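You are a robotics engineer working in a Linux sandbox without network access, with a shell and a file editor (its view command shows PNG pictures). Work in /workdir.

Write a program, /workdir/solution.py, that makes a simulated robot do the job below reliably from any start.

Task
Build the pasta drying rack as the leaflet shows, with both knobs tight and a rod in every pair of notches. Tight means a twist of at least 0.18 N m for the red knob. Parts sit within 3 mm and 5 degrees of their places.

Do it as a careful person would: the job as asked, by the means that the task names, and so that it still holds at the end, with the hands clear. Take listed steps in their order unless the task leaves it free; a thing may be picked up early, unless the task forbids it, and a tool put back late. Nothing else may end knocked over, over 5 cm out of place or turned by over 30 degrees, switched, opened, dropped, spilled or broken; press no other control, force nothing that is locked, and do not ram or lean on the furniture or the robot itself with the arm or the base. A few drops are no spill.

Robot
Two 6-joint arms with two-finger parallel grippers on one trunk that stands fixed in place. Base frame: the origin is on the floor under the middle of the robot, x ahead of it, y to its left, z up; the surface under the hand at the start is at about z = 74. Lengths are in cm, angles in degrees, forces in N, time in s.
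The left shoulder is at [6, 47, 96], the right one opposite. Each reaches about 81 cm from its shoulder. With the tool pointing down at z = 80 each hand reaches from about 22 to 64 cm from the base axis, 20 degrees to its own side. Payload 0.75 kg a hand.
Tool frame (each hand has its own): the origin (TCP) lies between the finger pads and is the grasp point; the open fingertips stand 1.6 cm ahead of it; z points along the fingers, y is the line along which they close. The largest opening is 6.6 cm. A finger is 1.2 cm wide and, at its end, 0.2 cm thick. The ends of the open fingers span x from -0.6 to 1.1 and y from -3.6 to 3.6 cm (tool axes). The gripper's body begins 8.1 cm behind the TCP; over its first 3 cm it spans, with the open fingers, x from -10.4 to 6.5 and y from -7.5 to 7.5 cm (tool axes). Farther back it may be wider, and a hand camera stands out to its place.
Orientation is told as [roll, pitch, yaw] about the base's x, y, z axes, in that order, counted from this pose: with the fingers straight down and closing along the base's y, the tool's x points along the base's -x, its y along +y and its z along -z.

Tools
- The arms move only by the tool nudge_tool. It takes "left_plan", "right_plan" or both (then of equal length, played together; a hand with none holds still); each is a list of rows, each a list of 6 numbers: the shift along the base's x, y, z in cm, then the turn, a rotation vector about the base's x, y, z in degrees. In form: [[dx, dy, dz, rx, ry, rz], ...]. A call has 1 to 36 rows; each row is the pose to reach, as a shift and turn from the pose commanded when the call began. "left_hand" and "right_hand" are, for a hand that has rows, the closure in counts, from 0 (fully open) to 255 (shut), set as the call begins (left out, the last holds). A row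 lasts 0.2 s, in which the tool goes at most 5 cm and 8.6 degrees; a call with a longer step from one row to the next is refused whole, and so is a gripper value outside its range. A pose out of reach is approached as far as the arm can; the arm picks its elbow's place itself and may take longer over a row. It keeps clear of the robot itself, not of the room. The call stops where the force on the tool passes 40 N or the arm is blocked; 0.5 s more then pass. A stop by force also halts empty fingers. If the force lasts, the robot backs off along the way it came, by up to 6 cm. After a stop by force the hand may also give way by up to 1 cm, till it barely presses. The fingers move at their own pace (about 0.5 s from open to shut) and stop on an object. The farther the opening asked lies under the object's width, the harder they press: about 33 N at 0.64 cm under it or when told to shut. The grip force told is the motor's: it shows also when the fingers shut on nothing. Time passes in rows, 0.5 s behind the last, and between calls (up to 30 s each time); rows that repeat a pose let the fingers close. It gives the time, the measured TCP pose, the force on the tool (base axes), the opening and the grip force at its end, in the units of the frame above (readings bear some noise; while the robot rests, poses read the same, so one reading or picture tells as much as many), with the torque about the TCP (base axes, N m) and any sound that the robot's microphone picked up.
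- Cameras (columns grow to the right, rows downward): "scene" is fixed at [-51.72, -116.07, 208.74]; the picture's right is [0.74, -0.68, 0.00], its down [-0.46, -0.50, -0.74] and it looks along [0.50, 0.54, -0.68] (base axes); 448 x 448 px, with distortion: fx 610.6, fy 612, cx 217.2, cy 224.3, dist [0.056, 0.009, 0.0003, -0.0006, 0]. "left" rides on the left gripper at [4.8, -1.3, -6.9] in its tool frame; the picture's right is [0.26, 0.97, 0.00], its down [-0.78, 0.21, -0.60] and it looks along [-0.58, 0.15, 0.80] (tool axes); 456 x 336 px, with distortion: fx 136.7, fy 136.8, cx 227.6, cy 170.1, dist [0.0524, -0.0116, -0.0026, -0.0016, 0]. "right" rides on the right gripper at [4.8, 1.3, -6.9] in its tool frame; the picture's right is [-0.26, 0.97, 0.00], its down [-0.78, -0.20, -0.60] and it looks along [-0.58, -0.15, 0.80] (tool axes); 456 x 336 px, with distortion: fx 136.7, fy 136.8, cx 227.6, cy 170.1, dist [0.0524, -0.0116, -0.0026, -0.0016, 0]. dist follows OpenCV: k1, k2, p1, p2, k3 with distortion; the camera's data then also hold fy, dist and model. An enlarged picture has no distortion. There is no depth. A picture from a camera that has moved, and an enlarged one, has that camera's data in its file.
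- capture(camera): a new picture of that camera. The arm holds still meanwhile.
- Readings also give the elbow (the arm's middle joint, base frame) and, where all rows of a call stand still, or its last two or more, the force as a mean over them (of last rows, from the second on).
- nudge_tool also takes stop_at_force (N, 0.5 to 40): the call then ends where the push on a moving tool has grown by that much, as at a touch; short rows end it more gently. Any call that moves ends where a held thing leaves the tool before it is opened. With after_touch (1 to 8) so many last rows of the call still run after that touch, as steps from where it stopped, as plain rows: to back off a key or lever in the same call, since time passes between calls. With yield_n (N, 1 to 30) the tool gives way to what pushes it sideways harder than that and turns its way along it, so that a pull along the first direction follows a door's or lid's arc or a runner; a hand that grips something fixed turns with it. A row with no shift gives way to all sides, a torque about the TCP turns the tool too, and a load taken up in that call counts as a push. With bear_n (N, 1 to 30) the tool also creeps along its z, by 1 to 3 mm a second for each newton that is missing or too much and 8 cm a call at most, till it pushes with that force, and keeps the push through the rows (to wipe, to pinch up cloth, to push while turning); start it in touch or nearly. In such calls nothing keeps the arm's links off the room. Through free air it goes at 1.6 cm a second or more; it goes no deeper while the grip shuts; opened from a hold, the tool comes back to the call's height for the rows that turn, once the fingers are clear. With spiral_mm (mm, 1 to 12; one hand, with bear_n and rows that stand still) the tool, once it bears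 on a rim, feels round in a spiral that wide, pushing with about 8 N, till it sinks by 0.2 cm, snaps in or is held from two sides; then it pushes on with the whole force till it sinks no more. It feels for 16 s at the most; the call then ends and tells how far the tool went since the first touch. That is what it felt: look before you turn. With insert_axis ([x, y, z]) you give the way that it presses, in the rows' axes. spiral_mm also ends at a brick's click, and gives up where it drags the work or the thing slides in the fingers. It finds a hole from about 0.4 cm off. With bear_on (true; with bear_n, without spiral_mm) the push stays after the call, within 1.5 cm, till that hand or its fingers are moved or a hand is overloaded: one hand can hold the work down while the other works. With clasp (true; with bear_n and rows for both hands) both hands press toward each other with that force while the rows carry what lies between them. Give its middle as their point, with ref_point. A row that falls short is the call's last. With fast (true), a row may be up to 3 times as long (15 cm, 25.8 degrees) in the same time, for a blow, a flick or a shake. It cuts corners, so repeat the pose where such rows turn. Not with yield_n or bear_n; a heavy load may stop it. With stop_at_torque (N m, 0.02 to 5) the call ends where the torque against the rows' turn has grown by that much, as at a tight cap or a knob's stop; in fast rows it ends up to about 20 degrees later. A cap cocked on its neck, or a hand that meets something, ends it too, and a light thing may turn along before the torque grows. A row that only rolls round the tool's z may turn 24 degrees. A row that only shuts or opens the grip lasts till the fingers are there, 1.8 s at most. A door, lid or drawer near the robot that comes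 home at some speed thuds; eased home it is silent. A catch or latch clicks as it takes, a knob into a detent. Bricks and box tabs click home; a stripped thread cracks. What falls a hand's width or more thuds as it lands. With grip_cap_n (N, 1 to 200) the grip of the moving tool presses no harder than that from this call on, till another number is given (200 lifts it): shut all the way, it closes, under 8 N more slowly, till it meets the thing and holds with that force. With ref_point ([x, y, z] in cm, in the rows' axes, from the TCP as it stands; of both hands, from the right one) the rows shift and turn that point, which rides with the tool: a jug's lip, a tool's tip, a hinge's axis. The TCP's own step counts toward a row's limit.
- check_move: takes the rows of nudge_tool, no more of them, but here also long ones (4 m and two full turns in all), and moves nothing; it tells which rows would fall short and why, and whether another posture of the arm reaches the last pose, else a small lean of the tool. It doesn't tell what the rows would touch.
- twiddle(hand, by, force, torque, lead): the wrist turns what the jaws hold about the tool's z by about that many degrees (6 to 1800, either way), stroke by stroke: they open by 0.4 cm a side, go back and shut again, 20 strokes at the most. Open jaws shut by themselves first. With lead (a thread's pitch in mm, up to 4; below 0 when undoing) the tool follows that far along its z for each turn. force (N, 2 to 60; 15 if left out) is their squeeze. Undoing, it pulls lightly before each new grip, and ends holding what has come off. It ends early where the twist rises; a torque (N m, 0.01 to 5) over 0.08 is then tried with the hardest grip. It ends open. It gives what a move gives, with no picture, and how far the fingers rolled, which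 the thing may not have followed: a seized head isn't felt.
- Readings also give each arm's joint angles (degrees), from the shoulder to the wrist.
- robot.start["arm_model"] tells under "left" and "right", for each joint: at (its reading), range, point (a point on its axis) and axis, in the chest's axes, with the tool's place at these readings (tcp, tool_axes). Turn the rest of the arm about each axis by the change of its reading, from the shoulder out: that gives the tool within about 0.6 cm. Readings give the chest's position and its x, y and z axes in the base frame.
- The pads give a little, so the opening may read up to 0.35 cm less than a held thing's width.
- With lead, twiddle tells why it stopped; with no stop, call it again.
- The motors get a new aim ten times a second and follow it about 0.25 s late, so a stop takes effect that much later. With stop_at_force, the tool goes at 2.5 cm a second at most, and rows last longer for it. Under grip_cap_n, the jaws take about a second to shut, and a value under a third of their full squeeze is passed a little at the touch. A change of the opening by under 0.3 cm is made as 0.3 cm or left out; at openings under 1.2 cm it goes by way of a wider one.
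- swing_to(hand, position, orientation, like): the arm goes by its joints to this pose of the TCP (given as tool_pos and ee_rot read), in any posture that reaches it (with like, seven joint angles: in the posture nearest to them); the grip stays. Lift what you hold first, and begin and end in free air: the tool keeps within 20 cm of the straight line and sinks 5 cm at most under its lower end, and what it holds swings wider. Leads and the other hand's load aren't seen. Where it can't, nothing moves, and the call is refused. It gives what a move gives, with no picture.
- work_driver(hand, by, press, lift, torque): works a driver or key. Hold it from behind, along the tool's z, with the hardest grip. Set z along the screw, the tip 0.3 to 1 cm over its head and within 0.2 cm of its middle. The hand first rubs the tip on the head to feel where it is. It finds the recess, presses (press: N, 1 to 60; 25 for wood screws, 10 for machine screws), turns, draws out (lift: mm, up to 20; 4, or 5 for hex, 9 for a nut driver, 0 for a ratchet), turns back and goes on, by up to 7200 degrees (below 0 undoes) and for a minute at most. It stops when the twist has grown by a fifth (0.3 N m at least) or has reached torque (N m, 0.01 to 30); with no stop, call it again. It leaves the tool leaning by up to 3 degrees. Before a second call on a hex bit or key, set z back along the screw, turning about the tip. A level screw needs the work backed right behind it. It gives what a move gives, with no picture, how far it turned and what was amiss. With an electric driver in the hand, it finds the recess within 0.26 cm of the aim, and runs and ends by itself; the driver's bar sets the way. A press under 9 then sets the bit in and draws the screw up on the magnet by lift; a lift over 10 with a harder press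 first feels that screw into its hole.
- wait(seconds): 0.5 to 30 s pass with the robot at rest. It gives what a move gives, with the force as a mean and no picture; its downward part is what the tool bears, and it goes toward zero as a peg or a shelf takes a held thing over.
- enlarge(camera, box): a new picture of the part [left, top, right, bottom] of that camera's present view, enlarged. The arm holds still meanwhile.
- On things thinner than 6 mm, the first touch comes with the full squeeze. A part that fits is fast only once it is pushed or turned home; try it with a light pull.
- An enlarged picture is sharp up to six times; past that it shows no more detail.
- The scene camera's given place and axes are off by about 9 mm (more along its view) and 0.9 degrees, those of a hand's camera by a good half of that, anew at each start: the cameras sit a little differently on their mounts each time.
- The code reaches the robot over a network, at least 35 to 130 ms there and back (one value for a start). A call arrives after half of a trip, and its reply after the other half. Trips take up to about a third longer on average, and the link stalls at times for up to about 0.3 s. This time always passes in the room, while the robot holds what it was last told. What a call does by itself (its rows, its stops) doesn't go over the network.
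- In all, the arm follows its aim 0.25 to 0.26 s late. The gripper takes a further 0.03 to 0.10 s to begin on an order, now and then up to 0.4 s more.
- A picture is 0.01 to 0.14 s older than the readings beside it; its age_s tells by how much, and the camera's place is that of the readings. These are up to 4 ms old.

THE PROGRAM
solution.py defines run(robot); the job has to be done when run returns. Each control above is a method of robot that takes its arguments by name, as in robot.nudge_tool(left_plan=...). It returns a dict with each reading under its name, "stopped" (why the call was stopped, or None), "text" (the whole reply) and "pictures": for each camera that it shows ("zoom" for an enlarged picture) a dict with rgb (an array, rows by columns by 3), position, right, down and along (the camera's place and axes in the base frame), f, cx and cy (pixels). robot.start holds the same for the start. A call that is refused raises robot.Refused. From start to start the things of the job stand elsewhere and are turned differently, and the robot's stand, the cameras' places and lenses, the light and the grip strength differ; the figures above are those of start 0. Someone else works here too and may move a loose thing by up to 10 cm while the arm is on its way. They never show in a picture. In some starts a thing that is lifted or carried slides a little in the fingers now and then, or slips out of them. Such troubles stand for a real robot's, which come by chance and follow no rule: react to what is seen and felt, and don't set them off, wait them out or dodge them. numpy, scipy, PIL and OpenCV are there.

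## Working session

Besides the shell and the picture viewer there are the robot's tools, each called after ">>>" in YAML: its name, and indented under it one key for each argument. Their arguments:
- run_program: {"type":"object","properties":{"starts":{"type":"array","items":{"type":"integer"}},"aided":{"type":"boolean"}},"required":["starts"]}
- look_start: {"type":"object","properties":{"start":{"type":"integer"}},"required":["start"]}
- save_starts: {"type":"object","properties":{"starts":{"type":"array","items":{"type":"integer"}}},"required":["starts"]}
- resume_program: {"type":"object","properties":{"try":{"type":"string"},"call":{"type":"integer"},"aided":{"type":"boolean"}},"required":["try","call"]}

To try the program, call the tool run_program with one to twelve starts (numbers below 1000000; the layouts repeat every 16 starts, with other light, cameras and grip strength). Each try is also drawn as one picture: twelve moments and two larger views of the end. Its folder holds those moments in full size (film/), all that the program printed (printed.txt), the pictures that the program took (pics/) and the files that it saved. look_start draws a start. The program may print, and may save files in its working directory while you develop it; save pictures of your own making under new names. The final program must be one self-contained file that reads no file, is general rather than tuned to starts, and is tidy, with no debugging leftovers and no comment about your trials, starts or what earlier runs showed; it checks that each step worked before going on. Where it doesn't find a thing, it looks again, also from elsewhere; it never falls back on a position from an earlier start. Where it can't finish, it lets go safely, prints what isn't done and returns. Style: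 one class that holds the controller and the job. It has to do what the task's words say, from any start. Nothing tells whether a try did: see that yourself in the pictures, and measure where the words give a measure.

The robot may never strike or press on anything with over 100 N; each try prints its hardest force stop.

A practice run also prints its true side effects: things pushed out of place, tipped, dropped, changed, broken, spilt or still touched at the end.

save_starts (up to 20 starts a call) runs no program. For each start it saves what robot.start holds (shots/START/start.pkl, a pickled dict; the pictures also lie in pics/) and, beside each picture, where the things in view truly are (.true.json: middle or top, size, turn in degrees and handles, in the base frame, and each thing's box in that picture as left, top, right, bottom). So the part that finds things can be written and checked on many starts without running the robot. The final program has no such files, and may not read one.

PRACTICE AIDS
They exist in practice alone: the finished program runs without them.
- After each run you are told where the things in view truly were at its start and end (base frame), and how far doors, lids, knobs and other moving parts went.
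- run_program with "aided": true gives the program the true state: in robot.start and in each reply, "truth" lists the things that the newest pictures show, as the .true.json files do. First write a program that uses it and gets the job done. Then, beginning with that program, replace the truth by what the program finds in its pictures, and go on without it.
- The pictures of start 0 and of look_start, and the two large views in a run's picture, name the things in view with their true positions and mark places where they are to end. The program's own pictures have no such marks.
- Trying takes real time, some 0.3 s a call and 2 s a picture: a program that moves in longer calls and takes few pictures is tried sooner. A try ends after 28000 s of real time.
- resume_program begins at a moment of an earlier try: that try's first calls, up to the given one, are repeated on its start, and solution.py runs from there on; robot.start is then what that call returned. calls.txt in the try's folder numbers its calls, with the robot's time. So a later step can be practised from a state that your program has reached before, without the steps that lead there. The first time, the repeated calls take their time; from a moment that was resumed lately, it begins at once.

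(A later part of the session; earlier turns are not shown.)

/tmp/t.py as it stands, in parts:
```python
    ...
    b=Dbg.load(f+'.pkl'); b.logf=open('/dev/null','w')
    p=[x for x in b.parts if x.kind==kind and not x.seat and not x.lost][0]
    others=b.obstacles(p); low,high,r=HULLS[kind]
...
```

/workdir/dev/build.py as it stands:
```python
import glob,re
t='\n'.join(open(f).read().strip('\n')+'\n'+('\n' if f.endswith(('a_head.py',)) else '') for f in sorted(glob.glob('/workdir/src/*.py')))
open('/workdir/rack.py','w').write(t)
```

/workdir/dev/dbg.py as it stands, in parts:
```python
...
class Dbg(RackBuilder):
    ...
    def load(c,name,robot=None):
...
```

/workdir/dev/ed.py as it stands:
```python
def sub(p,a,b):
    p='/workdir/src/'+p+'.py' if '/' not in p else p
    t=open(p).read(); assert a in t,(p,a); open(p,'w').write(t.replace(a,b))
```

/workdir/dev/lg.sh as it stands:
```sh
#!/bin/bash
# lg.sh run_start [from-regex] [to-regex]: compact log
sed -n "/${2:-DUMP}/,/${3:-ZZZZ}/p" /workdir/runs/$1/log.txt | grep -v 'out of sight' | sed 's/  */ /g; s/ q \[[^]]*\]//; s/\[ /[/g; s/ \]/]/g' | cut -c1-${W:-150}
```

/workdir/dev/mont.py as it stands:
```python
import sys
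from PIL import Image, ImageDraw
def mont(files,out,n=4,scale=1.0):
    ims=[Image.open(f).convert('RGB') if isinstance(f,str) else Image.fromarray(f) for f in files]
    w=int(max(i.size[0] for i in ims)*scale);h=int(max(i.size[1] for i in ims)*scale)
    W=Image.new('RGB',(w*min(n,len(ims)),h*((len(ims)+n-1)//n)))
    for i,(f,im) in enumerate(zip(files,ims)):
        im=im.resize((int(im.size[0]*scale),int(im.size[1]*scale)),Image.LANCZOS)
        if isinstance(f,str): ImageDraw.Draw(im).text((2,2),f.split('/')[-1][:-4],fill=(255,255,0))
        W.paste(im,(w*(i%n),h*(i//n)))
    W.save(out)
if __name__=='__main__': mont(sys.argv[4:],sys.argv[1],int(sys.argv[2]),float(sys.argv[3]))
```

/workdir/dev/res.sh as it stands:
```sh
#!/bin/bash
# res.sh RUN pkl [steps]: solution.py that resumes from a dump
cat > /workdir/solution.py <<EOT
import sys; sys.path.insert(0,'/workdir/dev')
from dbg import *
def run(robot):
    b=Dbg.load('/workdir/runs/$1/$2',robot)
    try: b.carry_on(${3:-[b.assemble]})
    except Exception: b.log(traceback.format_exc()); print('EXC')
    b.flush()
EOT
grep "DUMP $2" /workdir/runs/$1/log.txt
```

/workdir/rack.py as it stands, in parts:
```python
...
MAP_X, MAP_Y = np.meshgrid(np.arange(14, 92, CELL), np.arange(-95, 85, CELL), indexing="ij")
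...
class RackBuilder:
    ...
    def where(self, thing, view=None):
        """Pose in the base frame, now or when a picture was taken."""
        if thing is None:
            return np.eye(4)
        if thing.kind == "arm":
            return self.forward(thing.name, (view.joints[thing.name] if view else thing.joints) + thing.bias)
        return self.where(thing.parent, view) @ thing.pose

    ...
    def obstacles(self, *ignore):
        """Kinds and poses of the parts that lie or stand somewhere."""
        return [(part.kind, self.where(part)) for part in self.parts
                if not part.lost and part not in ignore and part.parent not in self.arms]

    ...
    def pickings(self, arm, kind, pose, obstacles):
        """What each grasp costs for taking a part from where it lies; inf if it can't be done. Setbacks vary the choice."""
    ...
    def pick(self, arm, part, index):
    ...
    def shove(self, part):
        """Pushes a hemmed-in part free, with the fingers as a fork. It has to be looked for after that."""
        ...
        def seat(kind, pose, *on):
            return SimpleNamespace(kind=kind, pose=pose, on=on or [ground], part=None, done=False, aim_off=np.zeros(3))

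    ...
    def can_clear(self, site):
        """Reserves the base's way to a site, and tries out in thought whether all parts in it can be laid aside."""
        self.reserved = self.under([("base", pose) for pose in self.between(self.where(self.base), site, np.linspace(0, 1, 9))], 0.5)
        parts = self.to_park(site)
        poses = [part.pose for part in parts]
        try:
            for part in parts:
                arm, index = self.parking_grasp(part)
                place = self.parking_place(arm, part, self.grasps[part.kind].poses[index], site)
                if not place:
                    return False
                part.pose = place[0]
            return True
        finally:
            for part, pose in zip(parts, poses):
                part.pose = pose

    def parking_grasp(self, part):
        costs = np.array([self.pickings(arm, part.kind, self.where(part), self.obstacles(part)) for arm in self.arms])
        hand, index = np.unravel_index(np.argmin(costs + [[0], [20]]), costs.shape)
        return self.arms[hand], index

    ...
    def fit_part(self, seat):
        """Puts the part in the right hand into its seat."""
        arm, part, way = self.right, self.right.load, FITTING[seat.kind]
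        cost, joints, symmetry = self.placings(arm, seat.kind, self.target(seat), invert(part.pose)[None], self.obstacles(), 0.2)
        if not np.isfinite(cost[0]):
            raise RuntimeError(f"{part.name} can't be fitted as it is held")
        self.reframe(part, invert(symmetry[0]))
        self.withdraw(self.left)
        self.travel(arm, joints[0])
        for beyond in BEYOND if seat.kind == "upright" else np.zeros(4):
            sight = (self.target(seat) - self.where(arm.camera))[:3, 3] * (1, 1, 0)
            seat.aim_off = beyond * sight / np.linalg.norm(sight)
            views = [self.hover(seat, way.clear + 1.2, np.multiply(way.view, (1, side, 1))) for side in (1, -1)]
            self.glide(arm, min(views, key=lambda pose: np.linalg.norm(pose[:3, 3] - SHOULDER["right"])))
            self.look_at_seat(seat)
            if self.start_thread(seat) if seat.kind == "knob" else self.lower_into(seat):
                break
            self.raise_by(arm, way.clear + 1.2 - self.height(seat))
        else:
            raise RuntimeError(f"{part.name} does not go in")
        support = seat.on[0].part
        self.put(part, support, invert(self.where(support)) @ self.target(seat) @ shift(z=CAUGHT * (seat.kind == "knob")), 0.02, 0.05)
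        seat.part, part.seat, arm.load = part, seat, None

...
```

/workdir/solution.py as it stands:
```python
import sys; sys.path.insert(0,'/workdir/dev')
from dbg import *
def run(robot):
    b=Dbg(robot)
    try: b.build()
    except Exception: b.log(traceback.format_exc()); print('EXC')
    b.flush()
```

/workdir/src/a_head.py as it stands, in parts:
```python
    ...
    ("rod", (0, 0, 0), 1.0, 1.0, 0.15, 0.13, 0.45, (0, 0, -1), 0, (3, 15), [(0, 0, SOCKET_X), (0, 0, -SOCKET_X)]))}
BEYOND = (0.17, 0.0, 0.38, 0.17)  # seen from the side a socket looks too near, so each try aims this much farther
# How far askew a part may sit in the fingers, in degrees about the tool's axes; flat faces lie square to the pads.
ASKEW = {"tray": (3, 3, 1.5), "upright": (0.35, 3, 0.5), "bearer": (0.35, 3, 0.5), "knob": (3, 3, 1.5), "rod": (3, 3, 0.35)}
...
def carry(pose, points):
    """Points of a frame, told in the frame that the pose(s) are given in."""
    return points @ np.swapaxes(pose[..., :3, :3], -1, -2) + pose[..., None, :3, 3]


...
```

```bash
cd /workdir/dev; sed -i 's/if x.kind==kind and not x.seat and not x.lost\]\[0\]/if x.kind==kind and not x.seat][0]/; s/^    b=Dbg.load(f+.\.pkl.); /    b=Dbg.load(f+".pkl"); b.stalls=0\n    if not [x for x in b.parts if x.kind==kind and not x.seat]: continue\n    /' /tmp/t.py; time PYTHONPATH=.:$PYTHONPATH python3 /tmp/t.py
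```

```text
('bearer', 'grasp') 182
('bearer', 'shove') 4
('bearer', 'stuck') 14
('knob', 'grasp') 147
('knob', 'shove') 23
('knob', 'stuck') 30
('rod', 'grasp') 172
('rod', 'shove') 5
('rod', 'stuck') 23
('tray', 'grasp') 159
('tray', 'stuck') 1
('upright', 'grasp') 179
('upright', 'shove') 4
('upright', 'stuck') 17
('038_start41', 'f01', 'upright', array([52.6, -9.4, 75.3]), array([ 43.1, -19.1,  75.5]))
('038_start41', 'f01', 'upright', array([61.3, -2.8, 75.3]), array([ 43.1, -19.1,  75.5]))
('038_start41', 'f01', 'upright', array([ 62.5, -12.6,  75.3]), array([ 43.1, -19.1,  75.5]))
('038_start41', 'f03', 'bearer', array([61.2,  9.8, 74.9]), array([ 42.9, -19.2,  75.5]))
('038_start41', 'f03', 'bearer', array([60.1,  0.7, 74.9]), array([ 42.9, -19.2,  75.5]))
('038_start41', 'f05', 'knob', array([61.5,  7.6, 75.1]), array([ 42.9, -19.2,  75.5]))
('038_start41', 'f05', 'knob', array([60.9,  3.1, 75.1]), array([ 42.9, -19.2,  75.5]))
('038_start41', 'f05', 'knob', array([61.5,  7. , 75.1]), array([ 42.9, -19.2,  75.5]))
('038_start41', 'f05', 'knob', array([61. , -9.7, 75.1]), array([ 42.9, -19.2,  75.5]))
('038_start41', 'f05', 'knob', array([61.2, -2.4, 75.1]), array([ 42.9, -19.2,  75.5]))
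('038_start41', 'f05', 'knob', array([61.4, -9.2, 75.1]), array([ 42.9, -19.2,  75.5]))
('038_start41', 'f05', 'knob', array([60.4, -3.3, 75.1]), array([ 42.9, -19.2,  75.5]))
('038_start41', 'f05', 'knob', array([60.5, -5.9, 75.1]), array([ 42.9, -19.2,  75.5]))
('038_start41', 'f09', 'rod', array([ 54.3, -10.4,  74.7]), array([ 43. , -19.2,  75.5]))
('038_start41', 'f09', 'rod', array([54.5,  6.3, 74.7]), array([ 43. , -19.2,  75.5]))
('038_start41', 'f09', 'rod', array([57.3, -9.9, 74.7]), array([ 43. , -19.2,  75.5]))
('038_start42', 'f01', 'upright', array([ 56.6, -12. ,  75.3]), array([ 47.7, -29.5,  75.5]))
('038_start42', 'f01', 'upright', array([ 57.4, -13.7,  75.3]), array([ 47.7, -29.5,  75.5]))
('038_start42', 'f01', 'upright', array([56.3, -0.9, 75.3]), array([ 47.7, -29.5,  75.5]))
('038_start42', 'f01', 'upright', array([59.7,  7.9, 75.3]), array([ 47.7, -29.5,  75.5]))
('038_start42', 'f01', 'upright', array([59.6,  5. , 75.3]), array([ 47.7, -29.5,  75.5]))
('038_start42', 'f03', 'bearer', array([59.4,  9.6, 74.9]), array([ 47.5, -29.5,  75.5]))
('038_start42', 'f03', 'bearer', array([ 57.7, -17. ,  74.9]), array([ 47.5, -29.5,  75.5]))
('038_start42', 'f03', 'bearer', array([ 48.2, -10.9,  74.9]), array([ 47.5, -29.5,  75.5]))
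('038_start42', 'f03', 'bearer', array([ 60.1, -21.2,  74.9]), array([ 47.5, -29.5,  75.5]))
('038_start42', 'f05', 'knob', array([60. ,  2.1, 75.1]), array([ 47.7, -29.5,  75.5]))
('038_start42', 'f05', 'knob', array([ 54.9, -18.2,  75.1]), array([ 47.7, -29.5,  75.5]))
('038_start42', 'f05', 'knob', array([59.2, -8.1, 75.1]), array([ 47.7, -29.5,  75.5]))
('038_start42', 'f05', 'knob', array([59.7, -0.5, 75.1]), array([ 47.7, -29.5,  75.5]))
('038_start42', 'f05', 'knob', array([60.2,  0.5, 75.1]), array([ 47.7, -29.5,  75.5]))
('038_start42', 'f05', 'knob', array([60.2,  9. , 75.1]), array([ 47.7, -29.5,  75.5]))
('038_start42', 'f05', 'knob', array([58.8, -9.1, 75.1]), array([ 47.7, -29.5,  75.5]))
('038_start42', 'f05', 'knob', array([ 54.5, -16.6,  75.1]), array([ 47.7, -29.5,  75.5]))
('038_start42', 'f05', 'knob', array([ 55.9, -20.7,  75.1]), array([ 47.7, -29.5,  75.5]))
('038_start42', 'f05', 'knob', array([ 55.5, -19.5,  75.1]), array([ 47.7, -29.5,  75.5]))
('038_start42', 'f09', 'rod', array([ 56.3, -24.1,  74.7]), array([ 47.7, -29.4,  75.6]))
('038_start42', 'f09', 'rod', array([ 58.1, -19.7,  74.7]), array([ 47.7, -29.4,  75.6]))
('038_start45', 'f03', 'bearer', array([56.1, -3.3, 74.9]), array([ 47.6, -29.9,  75.5]))
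('038_start45', 'f09', 'rod', array([61.4, -9.8, 74.7]), array([ 47.8, -29.8,  75.5]))
('038_start45', 'f09', 'rod', array([ 61.6, -29.6,  74.7]), array([ 47.8, -29.8,  75.5]))
('038_start45', 'f09', 'rod', array([ 55.5, -16.8,  74.7]), array([ 47.8, -29.8,  75.5]))
('038_start45', 'f09', 'rod', array([ 61.9, -11.9,  74.7]), array([ 47.8, -29.8,  75.5]))
('038_start45', 'f09', 'rod', array([ 61.7, -19.7,  74.7]), array([ 47.8, -29.8,  75.5]))
('036_start33', 'f00', 'tray', array([58.2,  3.2, 74.9]), array([ 41.9, -22.2,  75.5]))
('036_start33', 'f01', 'upright', array([59.7, -4.1, 75.3]), array([ 41.9, -22.1,  75.5]))
('036_start33', 'f01', 'upright', array([57.2, -2.7, 75.3]), array([ 41.9, -22.1,  75.5]))
('036_start33', 'f01', 'upright', array([60.3, -9.5, 75.3]), array([ 41.9, -22.1,  75.5]))
('036_start33', 'f01', 'upright', array([58.4,  0.6, 75.3]), array([ 41.9, -22.1,  75.5]))
('036_start33', 'f01', 'upright', array([60.4,  0.1, 75.3]), array([ 41.9, -22.1,  75.5]))
('036_start33', 'f03', 'bearer', array([60.3, -7. , 74.9]), array([ 42.1, -22.1,  75.5]))
('036_start33', 'f03', 'bearer', array([60. ,  2.7, 74.9]), array([ 42.1, -22.1,  75.5]))
('036_start33', 'f03', 'bearer', array([54.5,  0.6, 74.9]), array([ 42.1, -22.1,  75.5]))
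('036_start33', 'f05', 'knob', array([ 59.2, -36.5,  75.1]), array([ 42.2, -22.2,  75.5]))
('036_start33', 'f05', 'knob', array([59.4, -5.8, 75.1]), array([ 42.2, -22.2,  75.5]))
('036_start33', 'f05', 'knob', array([ 58.8, -17.1,  75.1]), array([ 42.2, -22.2,  75.5]))
('036_start33', 'f05', 'knob', array([ 57.7, -31.7,  75.1]), array([ 42.2, -22.2,  75.5]))
('036_start33', 'f05', 'knob', array([ 57.1, -34.4,  75.1]), array([ 42.2, -22.2,  75.5]))
('036_start33', 'f05', 'knob', array([61.3, -1.8, 75.1]), array([ 42.2, -22.2,  75.5]))
('036_start33', 'f05', 'knob', array([48. , -6.4, 75.1]), array([ 42.2, -22.2,  75.5]))
('036_start33', 'f09', 'rod', array([ 57.6, -15.4,  74.7]), array([ 42.2, -22.2,  75.5]))
('036_start33', 'f09', 'rod', array([50.6,  2.7, 74.7]), array([ 42.2, -22.2,  75.5]))
('036_start33', 'f09', 'rod', array([61.5, 20.1, 74.7]), array([ 42.2, -22.2,  75.5]))
('036_start33', 'f09', 'rod', array([57.6,  2.4, 74.7]), array([ 42.2, -22.2,  75.5]))
('036_start33', 'f09', 'rod', array([54.3, -9. , 74.7]), array([ 42.2, -22.2,  75.5]))
('038_start46', 'f01', 'upright', array([ 62. , -16.4,  75.3]), array([ 45.5, -16.8,  75.5]))
('038_start46', 'f01', 'upright', array([ 58.1, -19.2,  75.3]), array([ 45.5, -16.8,  75.5]))
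('038_start46', 'f01', 'upright', array([58.2,  1. , 75.3]), array([ 45.5, -16.8,  75.5]))
('038_start46', 'f01', 'upright', array([ 59.6, -16. ,  75.3]), array([ 45.5, -16.8,  75.5]))
('038_start46', 'f03', 'bearer', array([ 59.9, -15.4,  74.9]), array([ 45.3, -16.8,  75.5]))
('038_start46', 'f03', 'bearer', array([ 60.4, -16.9,  74.9]), array([ 45.3, -16.8,  75.5]))
('038_start46', 'f03', 'bearer', array([60.9, -3.4, 74.9]), array([ 45.3, -16.8,  75.5]))
('038_start46', 'f03', 'bearer', array([61.1,  2.3, 74.9]), array([ 45.3, -16.8,  75.5]))
('038_start46', 'f05', 'knob', array([61.8, -9.4, 75.1]), array([ 45.5, -16.8,  75.6]))
('038_start46', 'f05', 'knob', array([ 57.8, -19.2,  75.1]), array([ 45.5, -16.8,  75.6]))
('038_start46', 'f05', 'knob', array([ 61.7, -15.7,  75.1]), array([ 45.5, -16.8,  75.6]))
('038_start46', 'f05', 'knob', array([ 58. , -20.4,  75.1]), array([ 45.5, -16.8,  75.6]))
('038_start46', 'f05', 'knob', array([ 56.8, -17.2,  75.1]), array([ 45.5, -16.8,  75.6]))
('038_start46', 'f09', 'rod', array([ 57.4, -10.2,  74.7]), array([ 45.6, -16.7,  75.6]))
('038_start46', 'f09', 'rod', array([58.3,  4.4, 74.7]), array([ 45.6, -16.7,  75.6]))
('038_start46', 'f09', 'rod', array([40.1, -1.6, 74.7]), array([ 45.6, -16.7,  75.6]))
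('038_start46', 'f09', 'rod', array([ 57.6, -13.2,  74.7]), array([ 45.6, -16.7,  75.6]))
('038_start46', 'f09', 'rod', array([ 57.2, -13.7,  74.7]), array([ 45.6, -16.7,  75.6]))
('038_start46', 'f09', 'rod', array([ 53. , -11.4,  74.7]), array([ 45.6, -16.7,  75.6]))
('038_start46', 'f09', 'rod', array([ 61.2, -18.3,  74.7]), array([ 45.6, -16.7,  75.6]))
('038_start46', 'f09', 'rod', array([ 58.6, -21.2,  74.7]), array([ 45.6, -16.7,  75.6]))
real	1m3.969s
user	1m3.646s
sys	0m0.135s
```

```bash
cd /workdir/dev; cat > /tmp/e.py <<'E'
from ed import sub
sub('k_job','''        for beyond in BEYOND if seat.kind == "upright" else np.zeros(4):
            sight = (self.target(seat) - self.where(arm.camera))[:3, 3] * (1, 1, 0)
            seat.aim_off = beyond * sight / np.linalg.norm(sight)
''','''        for beyond in BEYOND.get(seat.kind, np.zeros(4)):
            target = self.target(seat)
            away = (target - self.where(arm.camera))[:3, 3] * (1, 1, 0)
            if seat.kind == "tray":
                away = target[:3, 1] * np.copysign(1, target[0, 1])
            seat.aim_off = beyond * away / np.linalg.norm(away)
''')
sub('a_head','''BEYOND = (0.17, 0.0, 0.38, 0.17)  # seen from the side a socket looks too near, so each try aims this much farther
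''','''# How much farther from the robot each try aims: from the side a socket looks too near, and a tray can land on a rail.
BEYOND = {"upright": (0.17, 0.0, 0.38, 0.17), "tray": (-0.08, -0.28, 0.15, -0.4)}
''')
sub('j_site','''        arm, index = self.parking_grasp(part)
        self.pick(arm, part, index)
''','''        arm, index = self.parking_grasp(part)
        if self.pickings(arm, part.kind, self.where(part), self.obstacles(part))[index] == np.inf:
            self.shove(part)
        self.pick(arm, part, index)
''')
E
PYTHONPATH=.:$PYTHONPATH python3 /tmp/e.py; python3 build.py; python3 mock.py 027_start17 036_start38; ./res.sh 038_start44 set165.pkl '[b.recover,b.assemble]'
```

```text
027_start17 ok cpu 25s sim 527s calls 499 pics 163 grasps 28 lays 4 slides 1
036_start38 ok cpu 18s sim 490s calls 502 pics 165 grasps 28 lays 4 slides 1
[165 194s] DUMP set165.pkl call 165
```

>>> resume_program:
  try: "038_start44"
  call: 165

```text
start 44: the program ran to its end; ended at 1200 s after 725 calls; force stops 1, the hardest at 51 N; side effects: none; picture: runs/039_start44/film.png
truly, at the start (base frame, cm): rack base middle [42.8, 6.9, 75.5], turned 101.0 degrees; flour tray middle [55.9, -34.8, 74.9], turned -27.0 degrees; square upright middle [42.9, -14.6, 75.3], turned -80.0 degrees; notched bearer middle [23.3, 6.5, 74.9], turned -86.0 degrees; square upright middle [43.0, -21.0, 75.3], turned -89.0 degrees; notched bearer middle [29.1, 6.2, 74.9], turned -94.0 degrees; drying rod middle [48.6, 48.8, 75.6], turned 4.0 degrees; drying rod middle [48.8, 45.6, 75.6], turned 4.0 degrees; drying rod middle [47.7, 57.0, 74.7], turned -175.0 degrees; drying rod middle [49.2, 39.2, 75.6], turned 4.0 degrees; drying rod middle [49.5, 36.0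, 75.6], turned 4.0 degrees; drying rod middle [49.7, 32.8, 75.6], turned 4.0 degrees; drying rod middle [49.9, 29.7, 75.6], turned 4.0 degrees; drying rod middle [50.1, 26.5, 75.6], turned 4.0 degrees; red knob middle [24.8, -23.3, 75.1], turned 26.0 degrees; red knob middle [26.1, -12.3, 75.1], turned 76.0 degrees
truly, at the end (base frame, cm): rack base middle [37.5, -25.2, 75.5], turned 69.0 degrees; flour tray middle [37.6, -25.3, 77.5], turned 68.0 degrees; square upright middle [33.3, -35.9, 85.4], turned -20.0 degrees; notched bearer middle [41.7, -14.5, 94.5], turned -23.0 degrees; square upright middle [41.7, -14.5, 85.4], turned -21.0 degrees; notched bearer middle [33.3, -35.9, 94.5], turned -22.0 degrees; drying rod middle [29.4, -21.9, 95.0], turned -111.0 degrees; drying rod middle [43.1, -27.5, 95.0], turned -111.0 degrees; drying rod middle [31.9, -23.0, 95.0], turned 69.0 degrees; drying rod middle [48.2, -29.6, 95.0], turned -112.0 degrees; drying rod middle [26.6, -21.2, 95.0], turned -111.0 degrees; drying rod middle [45.7, -28.6, 95.0], turned -111.0 degrees; drying rod middle [34.5, -24.0, 95.0], turned -111.0 degrees; drying rod middle [40.5, -26.4, 95.0], turned -112.0 degrees; red knob middle [41.7, -14.5, 96.5], turned 120.0 degrees; red knob middle [33.3, -35.9, 96.5], turned -131.0 degrees
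198 upright 1 had to be pushed free
339 knob 2 has slid in the fingers
579 rod 3 is not where it was
```

```bash
cd /workdir; cat runs/039_start44/printed.txt; grep -E 'SETBACK|False|WRUNG|REPLY|FILLED|INSPECTED' runs/039_start44/log.txt | grep -v -E 'settled|rolled|the twist|torque' | cut -c1-220; W=170 dev/lg.sh 039_start44 'FILL upright' 'SETBACK' | head -12
```

```text
198 upright 1 had to be pushed free
339 knob 2 has slid in the fingers
579 rod 3 is not where it was
[193 230s] INSPECTED 1 lost ['upright 2']
[198 243s] SETBACK RuntimeError('upright 1 had to be pushed free') ['assemble', 'fill', 'fetch', 'best_pick', 'shove', 'mislay']
[224 276s] INSPECTED 1 lost ['upright 1']
[250 309s] FILLED upright 2 0.09 [ 0.    0.01  0.09 -0.2   0.15 -0.05]
[276 340s] FILLED upright 1 0.05 [ 0.02  0.04 -0.   -0.11 -0.02 -0.37]
[301 368s] FILLED bearer 2 0.04 [ 0.03  0.    0.   -0.13 -0.06 -0.2 ]
[327 399s] FILLED bearer 1 0.07 [-0.02  0.02  0.06  0.02 -0.15 -0.07]
[339 414s] SETBACK RuntimeError('knob 2 has slid in the fingers') ['assemble', 'fill', 'fit_part', 'look_at_seat']
[365 450s] INSPECTED 5 lost []
[444 576s] WRUNG 0.27 friction 0.04 grip 23.2
[453 585s] WRUNG 0.26 friction 0.04 grip 22.5
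[461 592s] FILLED knob 2 0.08 [  -0.06   -0.02   -0.05    0.86   -1.09 -153.28]
[535 717s] WRUNG 0.34 friction 0.02 grip 22.7
[543 724s] FILLED knob 1 0.06 [  -0.05   -0.01   -0.04    0.97   -0.91 -132.33]
[576 771s] FILLED rod 4 0.11 [-0.05 -0.09  0.02  0.02 -0.01 -0.11]
[579 778s] SETBACK RuntimeError('rod 3 is not where it was') ['assemble', 'fill', 'fetch', 'pick', 'close_on', 'mislay']
[605 813s] INSPECTED 8 lost ['rod 3']
[639 861s] FILLED rod 5 0.11 [-0.05 -0.04 -0.02  0.01 -0.    0.27]
[673 904s] FILLED rod 3 0.04 [-0.01 -0.03 -0.01 -0.03  0.01  0.01]
[708 949s] FILLED rod 6 0.05 [ 0.04  0.01  0.02 -0.04  0.02  0.02]
[741 991s] FILLED rod 2 0.09 [ 0.02 -0.07  0.01  0.01 -0.   -0.13]
[779 1037s] FILLED rod 1 0.11 [-0.02 -0.06 -0.02 -0.29  0.11  0.05]
[812 1085s] FILLED rod 8 0.03 [-0.   -0.   -0.01 -0.08  0.03 -0.06]
[820 1098s] REPLY nudge_tool ['stopped in row 3 (left hand): the force on the tool passed its limit at 51 N (the readings are from after the stop); the commanded pose is now the measured one']
[823 1101s] SETBACK RuntimeError('rod 7 could not be gripped') ['assemble', 'fill', 'fetch', 'pick', 'close_on', 'mislay']
[849 1139s] INSPECTED 14 lost ['rod 7']
[885 1187s] FILLED rod 7 0.08 [ 0.03  0.06 -0.02 -0.11  0.04 -0.08]
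[889 1195s] INSPECTED 15 lost []
[193 230s] FILL upright
[194 237s] drive right 26 6.7s at [36.62 -55.78 82.86] miss [0.03 0.07 -0.4 0.15 0.22 -0.13] F [6.8, -1.7, -2.3] o 0.8
[195 238s] drive right 5 1.5s at [36.54 -55.73 76.12] miss [0.11 0.01 0.34 -0.08 -0.04 0.18] F [1.5, -0.8, 4.0] o 0.8
[196 239s] drive right 1 0.8s at [36.69 -55.8 76.48] miss [-0.04 0.08 -0.02 -0.08 -0.18 -0.26] F [-0.9, -0.6, -4.9] o 0.8
[196 239s] settled True [-0.03 0.08 -0.02 -0.08 -0.18 -0.26]
[197 241s] drive right 5 2.2s at [43.72 -56.24 76.45] miss [0.1 -0.03 0.01 0.04 0.06 0.02] F [-6.1, 0.6, 3.5] o 0.8
[198 243s] drive right 5 1.5s at [42.87 -56.01 82.31] miss [-0.04 -0.18 0.15 -0.13 -0.09 -0.11] F [-0.7, -0.4, -4.4] o 0.8
[198 243s] SETBACK RuntimeError('upright 1 had to be pushed free') ['assemble', 'fill', 'fetch', 'best_pick', 'shove', 'mislay']
[224 276s] FILL upright
[224 276s] GRASP right upright 2 4
[225 282s] drive right 22 6.1s at [43.68 -59.85 81.81] miss [-0.22 -0.03 -0.16 0.35 0.15 -0.16] F [-1.0, 0.2, 2.3] o 4.58
[225 282s] settled True [-0.22 -0.02 -0.15 0.35 0.15 -0.16]
```

```bash
cd /workdir; W=170 dev/lg.sh 039_start44 '^\[812 ' '^\[824 ' | tail -22; grep -A22 'DUMP stock849' -B20 runs/039_start44/log.txt | grep -E 'rod 7|GRASP|gripped|drive' | cut -c1-170;  W=170 dev/lg.sh 039_start44 '^\[327 ' '^\[340 ' | tail -32
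```

```text
[812 1085s] v 241 bearer 1 OK q=0.83/0.50 n=11 d [0. -0.01 -0.01 0.01 0.03 -0.11]
[812 1085s] v 241 rod 8 OK q=0.84/0.50 n=196 d [0.02 0.01 0.01 0.15 -0.08 -0.]
[812 1085s] FILLED rod 8 0.03 [-0. -0. -0.01 -0.08 0.03 -0.06]
[812 1085s] DUMP f14.pkl call 812
[812 1085s] FILL rod
[813 1088s] drive right 15 3.6s at [33.06 -50.27 104.13] miss [-0.06 -0.03 -0.13 0.34 0.29 0.09] F [6.6, 0.1, 1.1] o 1.99
[813 1088s] GRASP left rod 7 544
[814 1094s] drive left 22 5.8s at [35.69 28.03 81.39] miss [0.53 -0.05 0.65 -0.22 -0.32 -0.13] F [1.7, -0.4, 4.5] o 2.59
[815 1095s] drive left 1 0.8s at [35.82 28.07 81.37] miss [0.32 -0.1 0.02 -0.19 -0.9 0.26] F [-0.6, -0.3, -2.8] o 2.59
[816 1096s] drive left 1 0.8s at [36.26 28.02 81.39] miss [-0.12 -0.04 -0.02 -0.11 0.28 -0.11] F [0.5, -1.5, -2.1] o 2.59
[816 1096s] settled True [-0.07 -0.04 0.64 -0.09 1.26 -0.11]
[817 1096s] v 242 rod 7 OK q=0.79/0.50 n=187 d [0.07 0.09 -0.02 -0.22 0.03 -0.02]
[818 1097s] drive left 3 1.3s at [36.36 27.97 78.5] miss [-0.13 0.13 0.06 -0.15 0.01 0.03] F [-5.1, 2.6, 2.8] o 2.59
[818 1097s] settled True [-0.13 0.12 0.06 -0.15 0.01 0.03]
[819 1097s] v 243 rod 7 OK q=0.80/0.50 n=188 d [0.07 0.01 -0.03 -0.06 0.03 0.]
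[820 1098s] REPLY nudge_tool ['stopped in row 3 (left hand): the force on the tool passed its limit at 51 N (the readings are from after the stop); the commanded pose is 
[821 1099s] PLAYFAIL from [-31.59 21.98 115.96 -1.11 39.35 163.88] at [-31.59 23.36 118.47 -1.1 35.61 163.3] to [-31.43 25.5 117.35 -1.33 35.09 164.25]
[821 1099s] drive left 2 2.3s FAILED at [36.63 27.93 77.33] miss [-0.4 0.19 -1.26 0.68 1.04 -0.56] F [-1.5, 0.8, 3.6] o 2.59
[823 1101s] drive left 4 1.2s at [36.15 28.32 81.92] miss [0.12 -0.22 0.15 0.11 0.19 0.09] F [0.2, 0.2, -5.8] o 2.59
[823 1101s] SETBACK RuntimeError('rod 7 could not be gripped') ['assemble', 'fill', 'fetch', 'pick', 'close_on', 'mislay']
[823 1101s] DUMP set823.pkl call 823
[824 1107s] drive left 22 5.8s at [32.86 42.12 104.35] miss [0.14 0.18 -0.35 -0.03 -0.03 -0.] F [0.4, -0.5, -4.2] o 2.59
[849 1139s]   v 246 rod 7 OK q=0.84/0.50 n=136 d [-0.02 -0.01 -0.04  0.06  0.23  0.  ]
[849 1139s]   v 247 rod 7 OK q=0.82/0.50 n=26 d [-0.05 -0.06 -0.09 -0.03 -0.01 -0.03]
[849 1139s] rod 7  [47.85 24.97 75.37] 165.0 on None
[850 1146s]  drive right 29 6.9s  at [ 32.97 -49.93 103.8 ] miss [ 0.03 -0.37  0.2   0.2   0.52  0.24] q [-0.88  0.45 -0.79  0.14  0.87 -1.13] F [5.6, -0.5, 2.5] o 6.54
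[850 1146s] GRASP left rod 7 541
[851 1148s]  drive left 17 2.2s  at [37.02 27.73 82.29] miss [-0.12  0.18 -0.35  0.13  0.34  0.17] q [ 0.18  0.37  0.31 -0.09 -0.32  0.06] F [1.1, -1.0, 3.2] o 2.59
[852 1148s]   v 256 rod 7 OK q=0.78/0.50 n=190 d [ 0.04  0.02 -0.01 -0.06  0.02  0.  ]
[853 1150s]  drive left 3 1.3s  at [36.96 27.74 78.15] miss [-0.07  0.21  0.28 -0.01  0.05 -0.03] q [ 0.24 -0.61  0.33 -0.05  0.32  0.3 ] F [1.3, -1.4, 2.9] o 2.59
[854 1150s]   v 257 rod 7 OK q=0.83/0.50 n=180 d [ 0.07 -0.03  0.03  0.02  0.03  0.  ]
[855 1151s]  drive left 2 1.2s  at [36.93 27.9  76.29] miss [-0.08  0.03 -0.35  0.03  0.1  -0.11] q [-0.01  0.5   0.11 -0.04 -0.51  0.14] F [-4.3, 1.4, 14.5] o 2.59
[856 1152s]  drive left 1 0.7s  at [36.95 27.89 76.25] miss [-0.1   0.04 -0.32  0.06  0.15 -0.11] q [-0.01  0.45  0.12 -0.05 -0.41  0.14] F [-6.3, 3.2, 24.2] o 2.59
[857 1153s]  gripped 0.88
[858 1154s]  drive left 5 1.5s  at [36.87 28.07 81.68] miss [ 0.28 -0.11  0.65 -0.36 -0.48  0.11] q [ 0.12 -0.75 -0.47 -0.08  0.62  0.06] F [-1.0, -0.2, -5.6] o 0.88
[859 1154s]   v 258 rod 7 OK q=0.82/0.50 n=102 d [-0.2  -0.07 -0.16 -0.28  1.28  0.53]
[860 1159s]  drive left 15 4.4s  at [36.17 20.   94.8 ] miss [-0.28 -0.13 -0.19  0.03  0.3   0.17] q [-0.44  0.05  0.29  0.1  -0.11 -0.7 ] F [1.3, -1.6, -3.6] o 0.88
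[861 1159s]   v 259 rod 7 OK q=0.84/0.50 n=102 d [ 0.08  0.01  0.01  0.03 -0.23  0.03]
[861 1159s] GRASP right rod 7 25
[862 1163s]  drive right 37 4.2s  at [27.56  3.5  99.13] miss [-0.57  0.1   0.02  0.06  0.43 -0.33] q [ 0.46 -0.65  1.24  0.4  -0.78  0.37] F [-2.3, -3.2, 0.2] o 2.55
[863 1164s]  drive right 1 0.8s  at [27.17  3.55 99.4 ] miss [-0.04  0.02  0.01  0.06  0.06  0.06] q [ 0.02  0.    0.01  0.09  0.01 -0.05] F [-1.5, -1.0, -1.4] o 2.55
[864 1164s]   v 260 rod 7 OK q=0.82/0.50 n=256 d [ 0.22  0.2   0.2  -0.48 -1.47  0.35]
[327 399s] v 107 tray 1 OK q=0.84/0.50 n=123 d [0.03 0. 0.01 0.02 -0.03 -0.03]
[327 399s] v 107 upright 2 OK q=0.85/0.50 n=61 d [0.06 0.02 0.02 0.11 -0.01 0.05]
[327 399s] v 107 upright 1 OK q=0.82/0.50 n=38 d [0.04 -0.02 -0.02 0.02 0.05 0.03]
[327 399s] v 107 bearer 2 OK q=0.63/0.50 n=47 d [0. 0.02 -0.03 -0.08 0.08 0.12]
[327 399s] v 107 bearer 1 OK q=0.84/0.55 n=92 d [-0.04 0.02 0.09 -0.09 -0.2 -0.08]
[327 399s] v 107 bearer 1 OK q=0.84/0.57 n=89 d [-0.01 0. 0.01 -0.1 -0.03 0.02]
[327 399s] FILLED bearer 1 0.07 [-0.02 0.02 0.06 0.02 -0.15 -0.07]
[327 399s] DUMP f05.pkl call 327
[327 399s] FILL knob
[327 399s] GRASP right knob 2 10
[328 404s] drive right 22 5.2s at [55.46 -46.33 81.95] miss [-0.17 0.3 0.01 0.24 0.16 -0.07] F [1.4, 0.0, 2.0] o 4.97
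[329 405s] drive right 1 0.8s at [55.3 -46.07 81.88] miss [0.01 -0. 0.07 0.05 0.04 0.15] F [2.0, 0.8, -1.1] o 4.97
[329 405s] settled True [-0. 0.03 0.08 -0.44 -0.21 0.16]
[330 405s] v 108 knob 2 OK q=0.79/0.50 n=60 d [0.06 -0.15 0.13 -0.07 -0.05 -0.01]
[331 406s] drive right 2 1.3s at [55.45 -46.12 79.46] miss [-0.05 -0.01 0. -0.28 -0.34 0.3] F [1.3, 0.7, 2.3] o 4.97
[331 406s] settled True [-0.04 -0.02 0. -0.28 -0.34 0.3]
[332 406s] v 109 knob 2 OK q=0.75/0.50 n=69 d [-0.01 0.06 0.2 -0.09 -0.07 0.01]
[333 408s] drive right 3 1.5s at [55.35 -46.06 75.95] miss [0.01 -0.06 0.02 0.2 0.09 -0.1] F [0.9, -0.3, 3.8] o 4.97
[333 408s] settled True [0.01 -0.06 0.02 0.2 0.09 -0.1]
[334 409s] gripped 2.83
[335 410s] drive right 5 1.4s at [55.26 -45.88 81.72] miss [0.11 -0.05 0.24 -0.01 -0.16 -0.36] F [0.3, 0.2, -5.1] o 2.83
[336 410s] v 110 knob 2 OK q=0.78/0.50 n=62 d [-0.07 0.11 0.43 1.1 0.3 -0.]
[337 413s] drive right 27 3.0s at [32.93 -35.8 101.36] miss [-0.06 0.15 -0.15 -0.46 0.78 0.25] F [5.9, 1.7, 0.3] o 2.83
[338 414s] drive right 3 1.2s at [35.08 -36.48 99.] miss [0.11 -0.09 0.28 0.28 -0.59 -0.27] F [-4.4, -2.8, -1.0] o 2.83
[339 414s] v 111 knob 2 OK q=0.76/0.50 n=59 d [-0.05 0. 0.04 0.02 0.6 0.]
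[339 414s] v 111 base 1 OK q=0.81/0.50 n=113 d [-0.08 -0.01 0.05 -0.01 0.08 -0.09]
[339 414s] v 111 tray 1 OK q=0.61/0.40 n=241 d [-0.03 -0.04 -0.02 -0.02 0.02 0.07]
[339 414s] v 111 upright 2 OK q=0.76/0.49 n=42 d [-0. -0.02 -0.02 -0.06 0.04 0.14]
[339 414s] v 111 bearer 2 OK q=0.82/0.55 n=126 d [0.04 0.01 0.03 -0.05 0.06 -0.03]
[339 414s] SETBACK RuntimeError('knob 2 has slid in the fingers') ['assemble', 'fill', 'fit_part', 'look_at_seat']
[339 414s] DUMP set339.pkl call 339
[340 418s] drive right 13 3.3s at [33.11 -50.1 104.29] miss [-0.11 -0.2 -0.29 0.19 0.48 0.24] F [1.7, -0.2, -4.3] o 2.83
```

```bash
cd /workdir; grep -H -E 'passed its limit|blocked' runs/0[23]*/log.txt | sed -E 's/REPLY nudge_tool//; s/\(the readings.*//' | cut -c1-170 | tail -30; python3 dev/mont.py /tmp/m.png 3 1.0 runs/039_start44/v24[23].jpg runs/039_start44/v25[67].jpg runs/039_start44/v11[01].jpg; grep -E 'rod 7  |GRASP left' runs/039_start44/log.txt | cut -c1-100
```

```text
runs/027_start18/log.txt:[139 160s]  ['stopped in row 3 (right hand): the force on the tool passed its limit at 46 N 
runs/035_start34/log.txt:[416 533s]  ['stopped in row 2 (left hand): the force on the tool passed its limit at 60 N 
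runs/035_start34/log.txt:[522 669s]  ['stopped in row 2 (left hand): the force on the tool passed its limit at 53 N 
runs/039_start44/log.txt:[820 1098s]  ['stopped in row 3 (left hand): the force on the tool passed its limit at 51 N 
[193 230s] rod 7  [49.16 33.04 75.59] 4.3 on None
[224 276s] rod 7  [49.15 33.04 75.59] 4.3 on None
[365 450s] rod 7  [49.16 33.08 75.59] 4.3 on None
[544 733s] GRASP left rod 4 19
[577 776s] GRASP left rod 3 19
[605 813s] rod 7  [47.86 24.94 75.59] 165.1 on None
[606 821s] GRASP left rod 5 55
[640 864s] GRASP left rod 3 55
[674 909s] GRASP left rod 6 541
[709 953s] GRASP left rod 2 541
[742 995s] GRASP left rod 1 91
[780 1041s] GRASP left rod 8 544
[813 1088s] GRASP left rod 7 544
[849 1139s] rod 7  [47.85 24.97 75.37] 165.0 on None
[850 1146s] GRASP left rod 7 541
```

View /tmp/m.png

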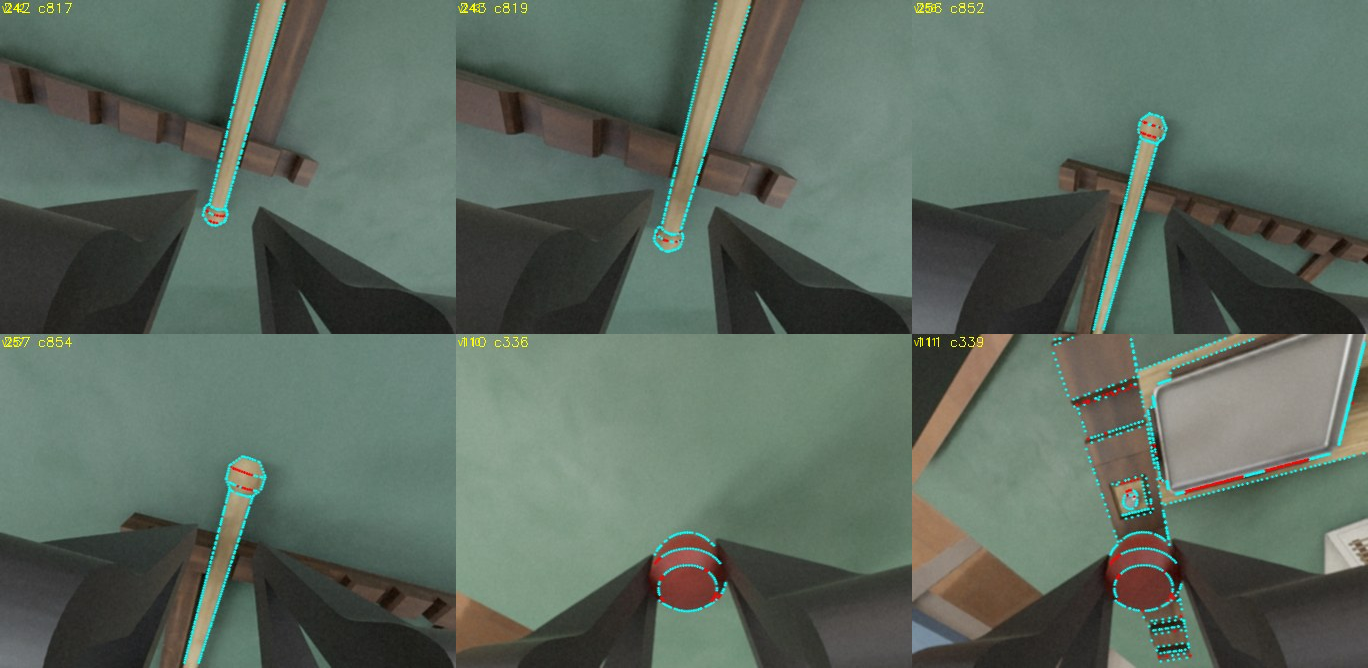

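```bash
cd /workdir/dev; cat views.py; cat > /tmp/t.py <<'E'
from dbg import *
import os
ims=[]
for run,f in [('039_start44','stock365'),('039_start44','stock605'),('039_start44','stock849'),('038_start41','stock'),('038_start42','stock'),('038_start46','stock')]:
    b=Dbg.load(f'/workdir/runs/{run}/{f}.pkl')
    im=np.full(MAP_X.shape+(3,),255,np.uint8); im[b.to_rest<0.01]=(40,60,120)
    im=cv2.resize(im,None,fx=3,fy=3,interpolation=cv2.INTER_NEAREST)
    px=lambda p:(int((p[1]+95)*9+1),int((p[0]-14)*9+1))
    for p in b.parts:
        if p.kind=='rod' and not p.seat and not p.lost:
            P=carry(b.where(p),np.array([(0,0,z) for z in(-14.6,14.6,-11.7,11.7,-7.3,7.3)]))
            cv2.line(im,px(P[0]),px(P[1]),(0,160,0),1)
            for q in P[2:]: cv2.circle(im,px(q),3,(0,0,255),-1)
    ims.append(im[60:520,(95+2)*9:(95+57)*9])
cv2.imwrite('/tmp/m.png',np.vstack([np.hstack(ims[:3]),np.hstack(ims[3:])]))
E
PYTHONPATH=.:$PYTHONPATH python3 /tmp/t.py; cat ../runs/03[68]*/log.txt | grep 'GRASP left rod' | awk '{i=$NF; g=(i<72)?"deep7":(i<144)?"shallow7":(i<432)?"mid":(i<576)?"end":"shallow-other"; print g}' | sort | uniq -c
```

```text
from dbg import *
def load_views(d):
    out={}
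    with open(f'/workdir/runs/{d}/views.pkl','rb') as f:
        while True:
            try: v=pickle.load(f); out[v[0]]=v
            except EOFError: return out
def restore(b,rec):
    id,arm,image,green,focal,centre,joints,cov,states=rec
    by={t.name:t for t in b.things}
    for t,(pose,parent,lost,bias,opening) in zip(b.things,states):
        t.pose=pose; t.parent=by.get(parent); t.lost=lost
        if t.kind=='arm': t.bias=bias; t.opening=opening; t.shape=b.finger_shape(opening); t.joints=joints[t.name]
    for a in b.arms: a.load=next((p for p in b.parts if p.parent is a),None)
    b.cov=cov.astype(float)
    v=SimpleNamespace(arm=by[arm],image=image.astype(np.float32),green=green,focal=focal,centre=centre,joints=joints,size=np.array(image.shape[1::-1]),id=id,canvas=np.clip(255*(image/255)**0.8,0,255).astype(np.uint8))
    return v
def rectify(b,v,frame,xr,zr,ppc=100,step=0.5):
    X,Z=np.meshgrid(np.arange(*xr,1/ppc),np.arange(zr[1],zr[0],-1/ppc))
    P=np.stack([X,0*X,Z],-1)
    px=b.project(v,carry(invert(b.where(v.arm.camera,v))@frame,P)).astype(np.float32)
    im=cv2.remap(v.canvas,px,None,cv2.INTER_CUBIC)
    for x in np.arange(np.ceil(xr[0]/step)*step,xr[1],step):
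        c=int((x-xr[0])*ppc); im[::4,c]=(0,255,255); cv2.putText(im,f'{x:g}',(c+1,10),0,0.33,(255,255,0))
    for z in np.arange(np.ceil(zr[0]/step)*step,zr[1],step):
        r=min(int((zr[1]-z)*ppc),len(im)-1); im[r,::4]=(0,255,255); cv2.putText(im,f'{z:g}',(0,r-1),0,0.33,(255,255,0))
    return im[...,::-1]
     38 deep7
     35 end
      4 mid
      3 shallow-other
      7 shallow7
```

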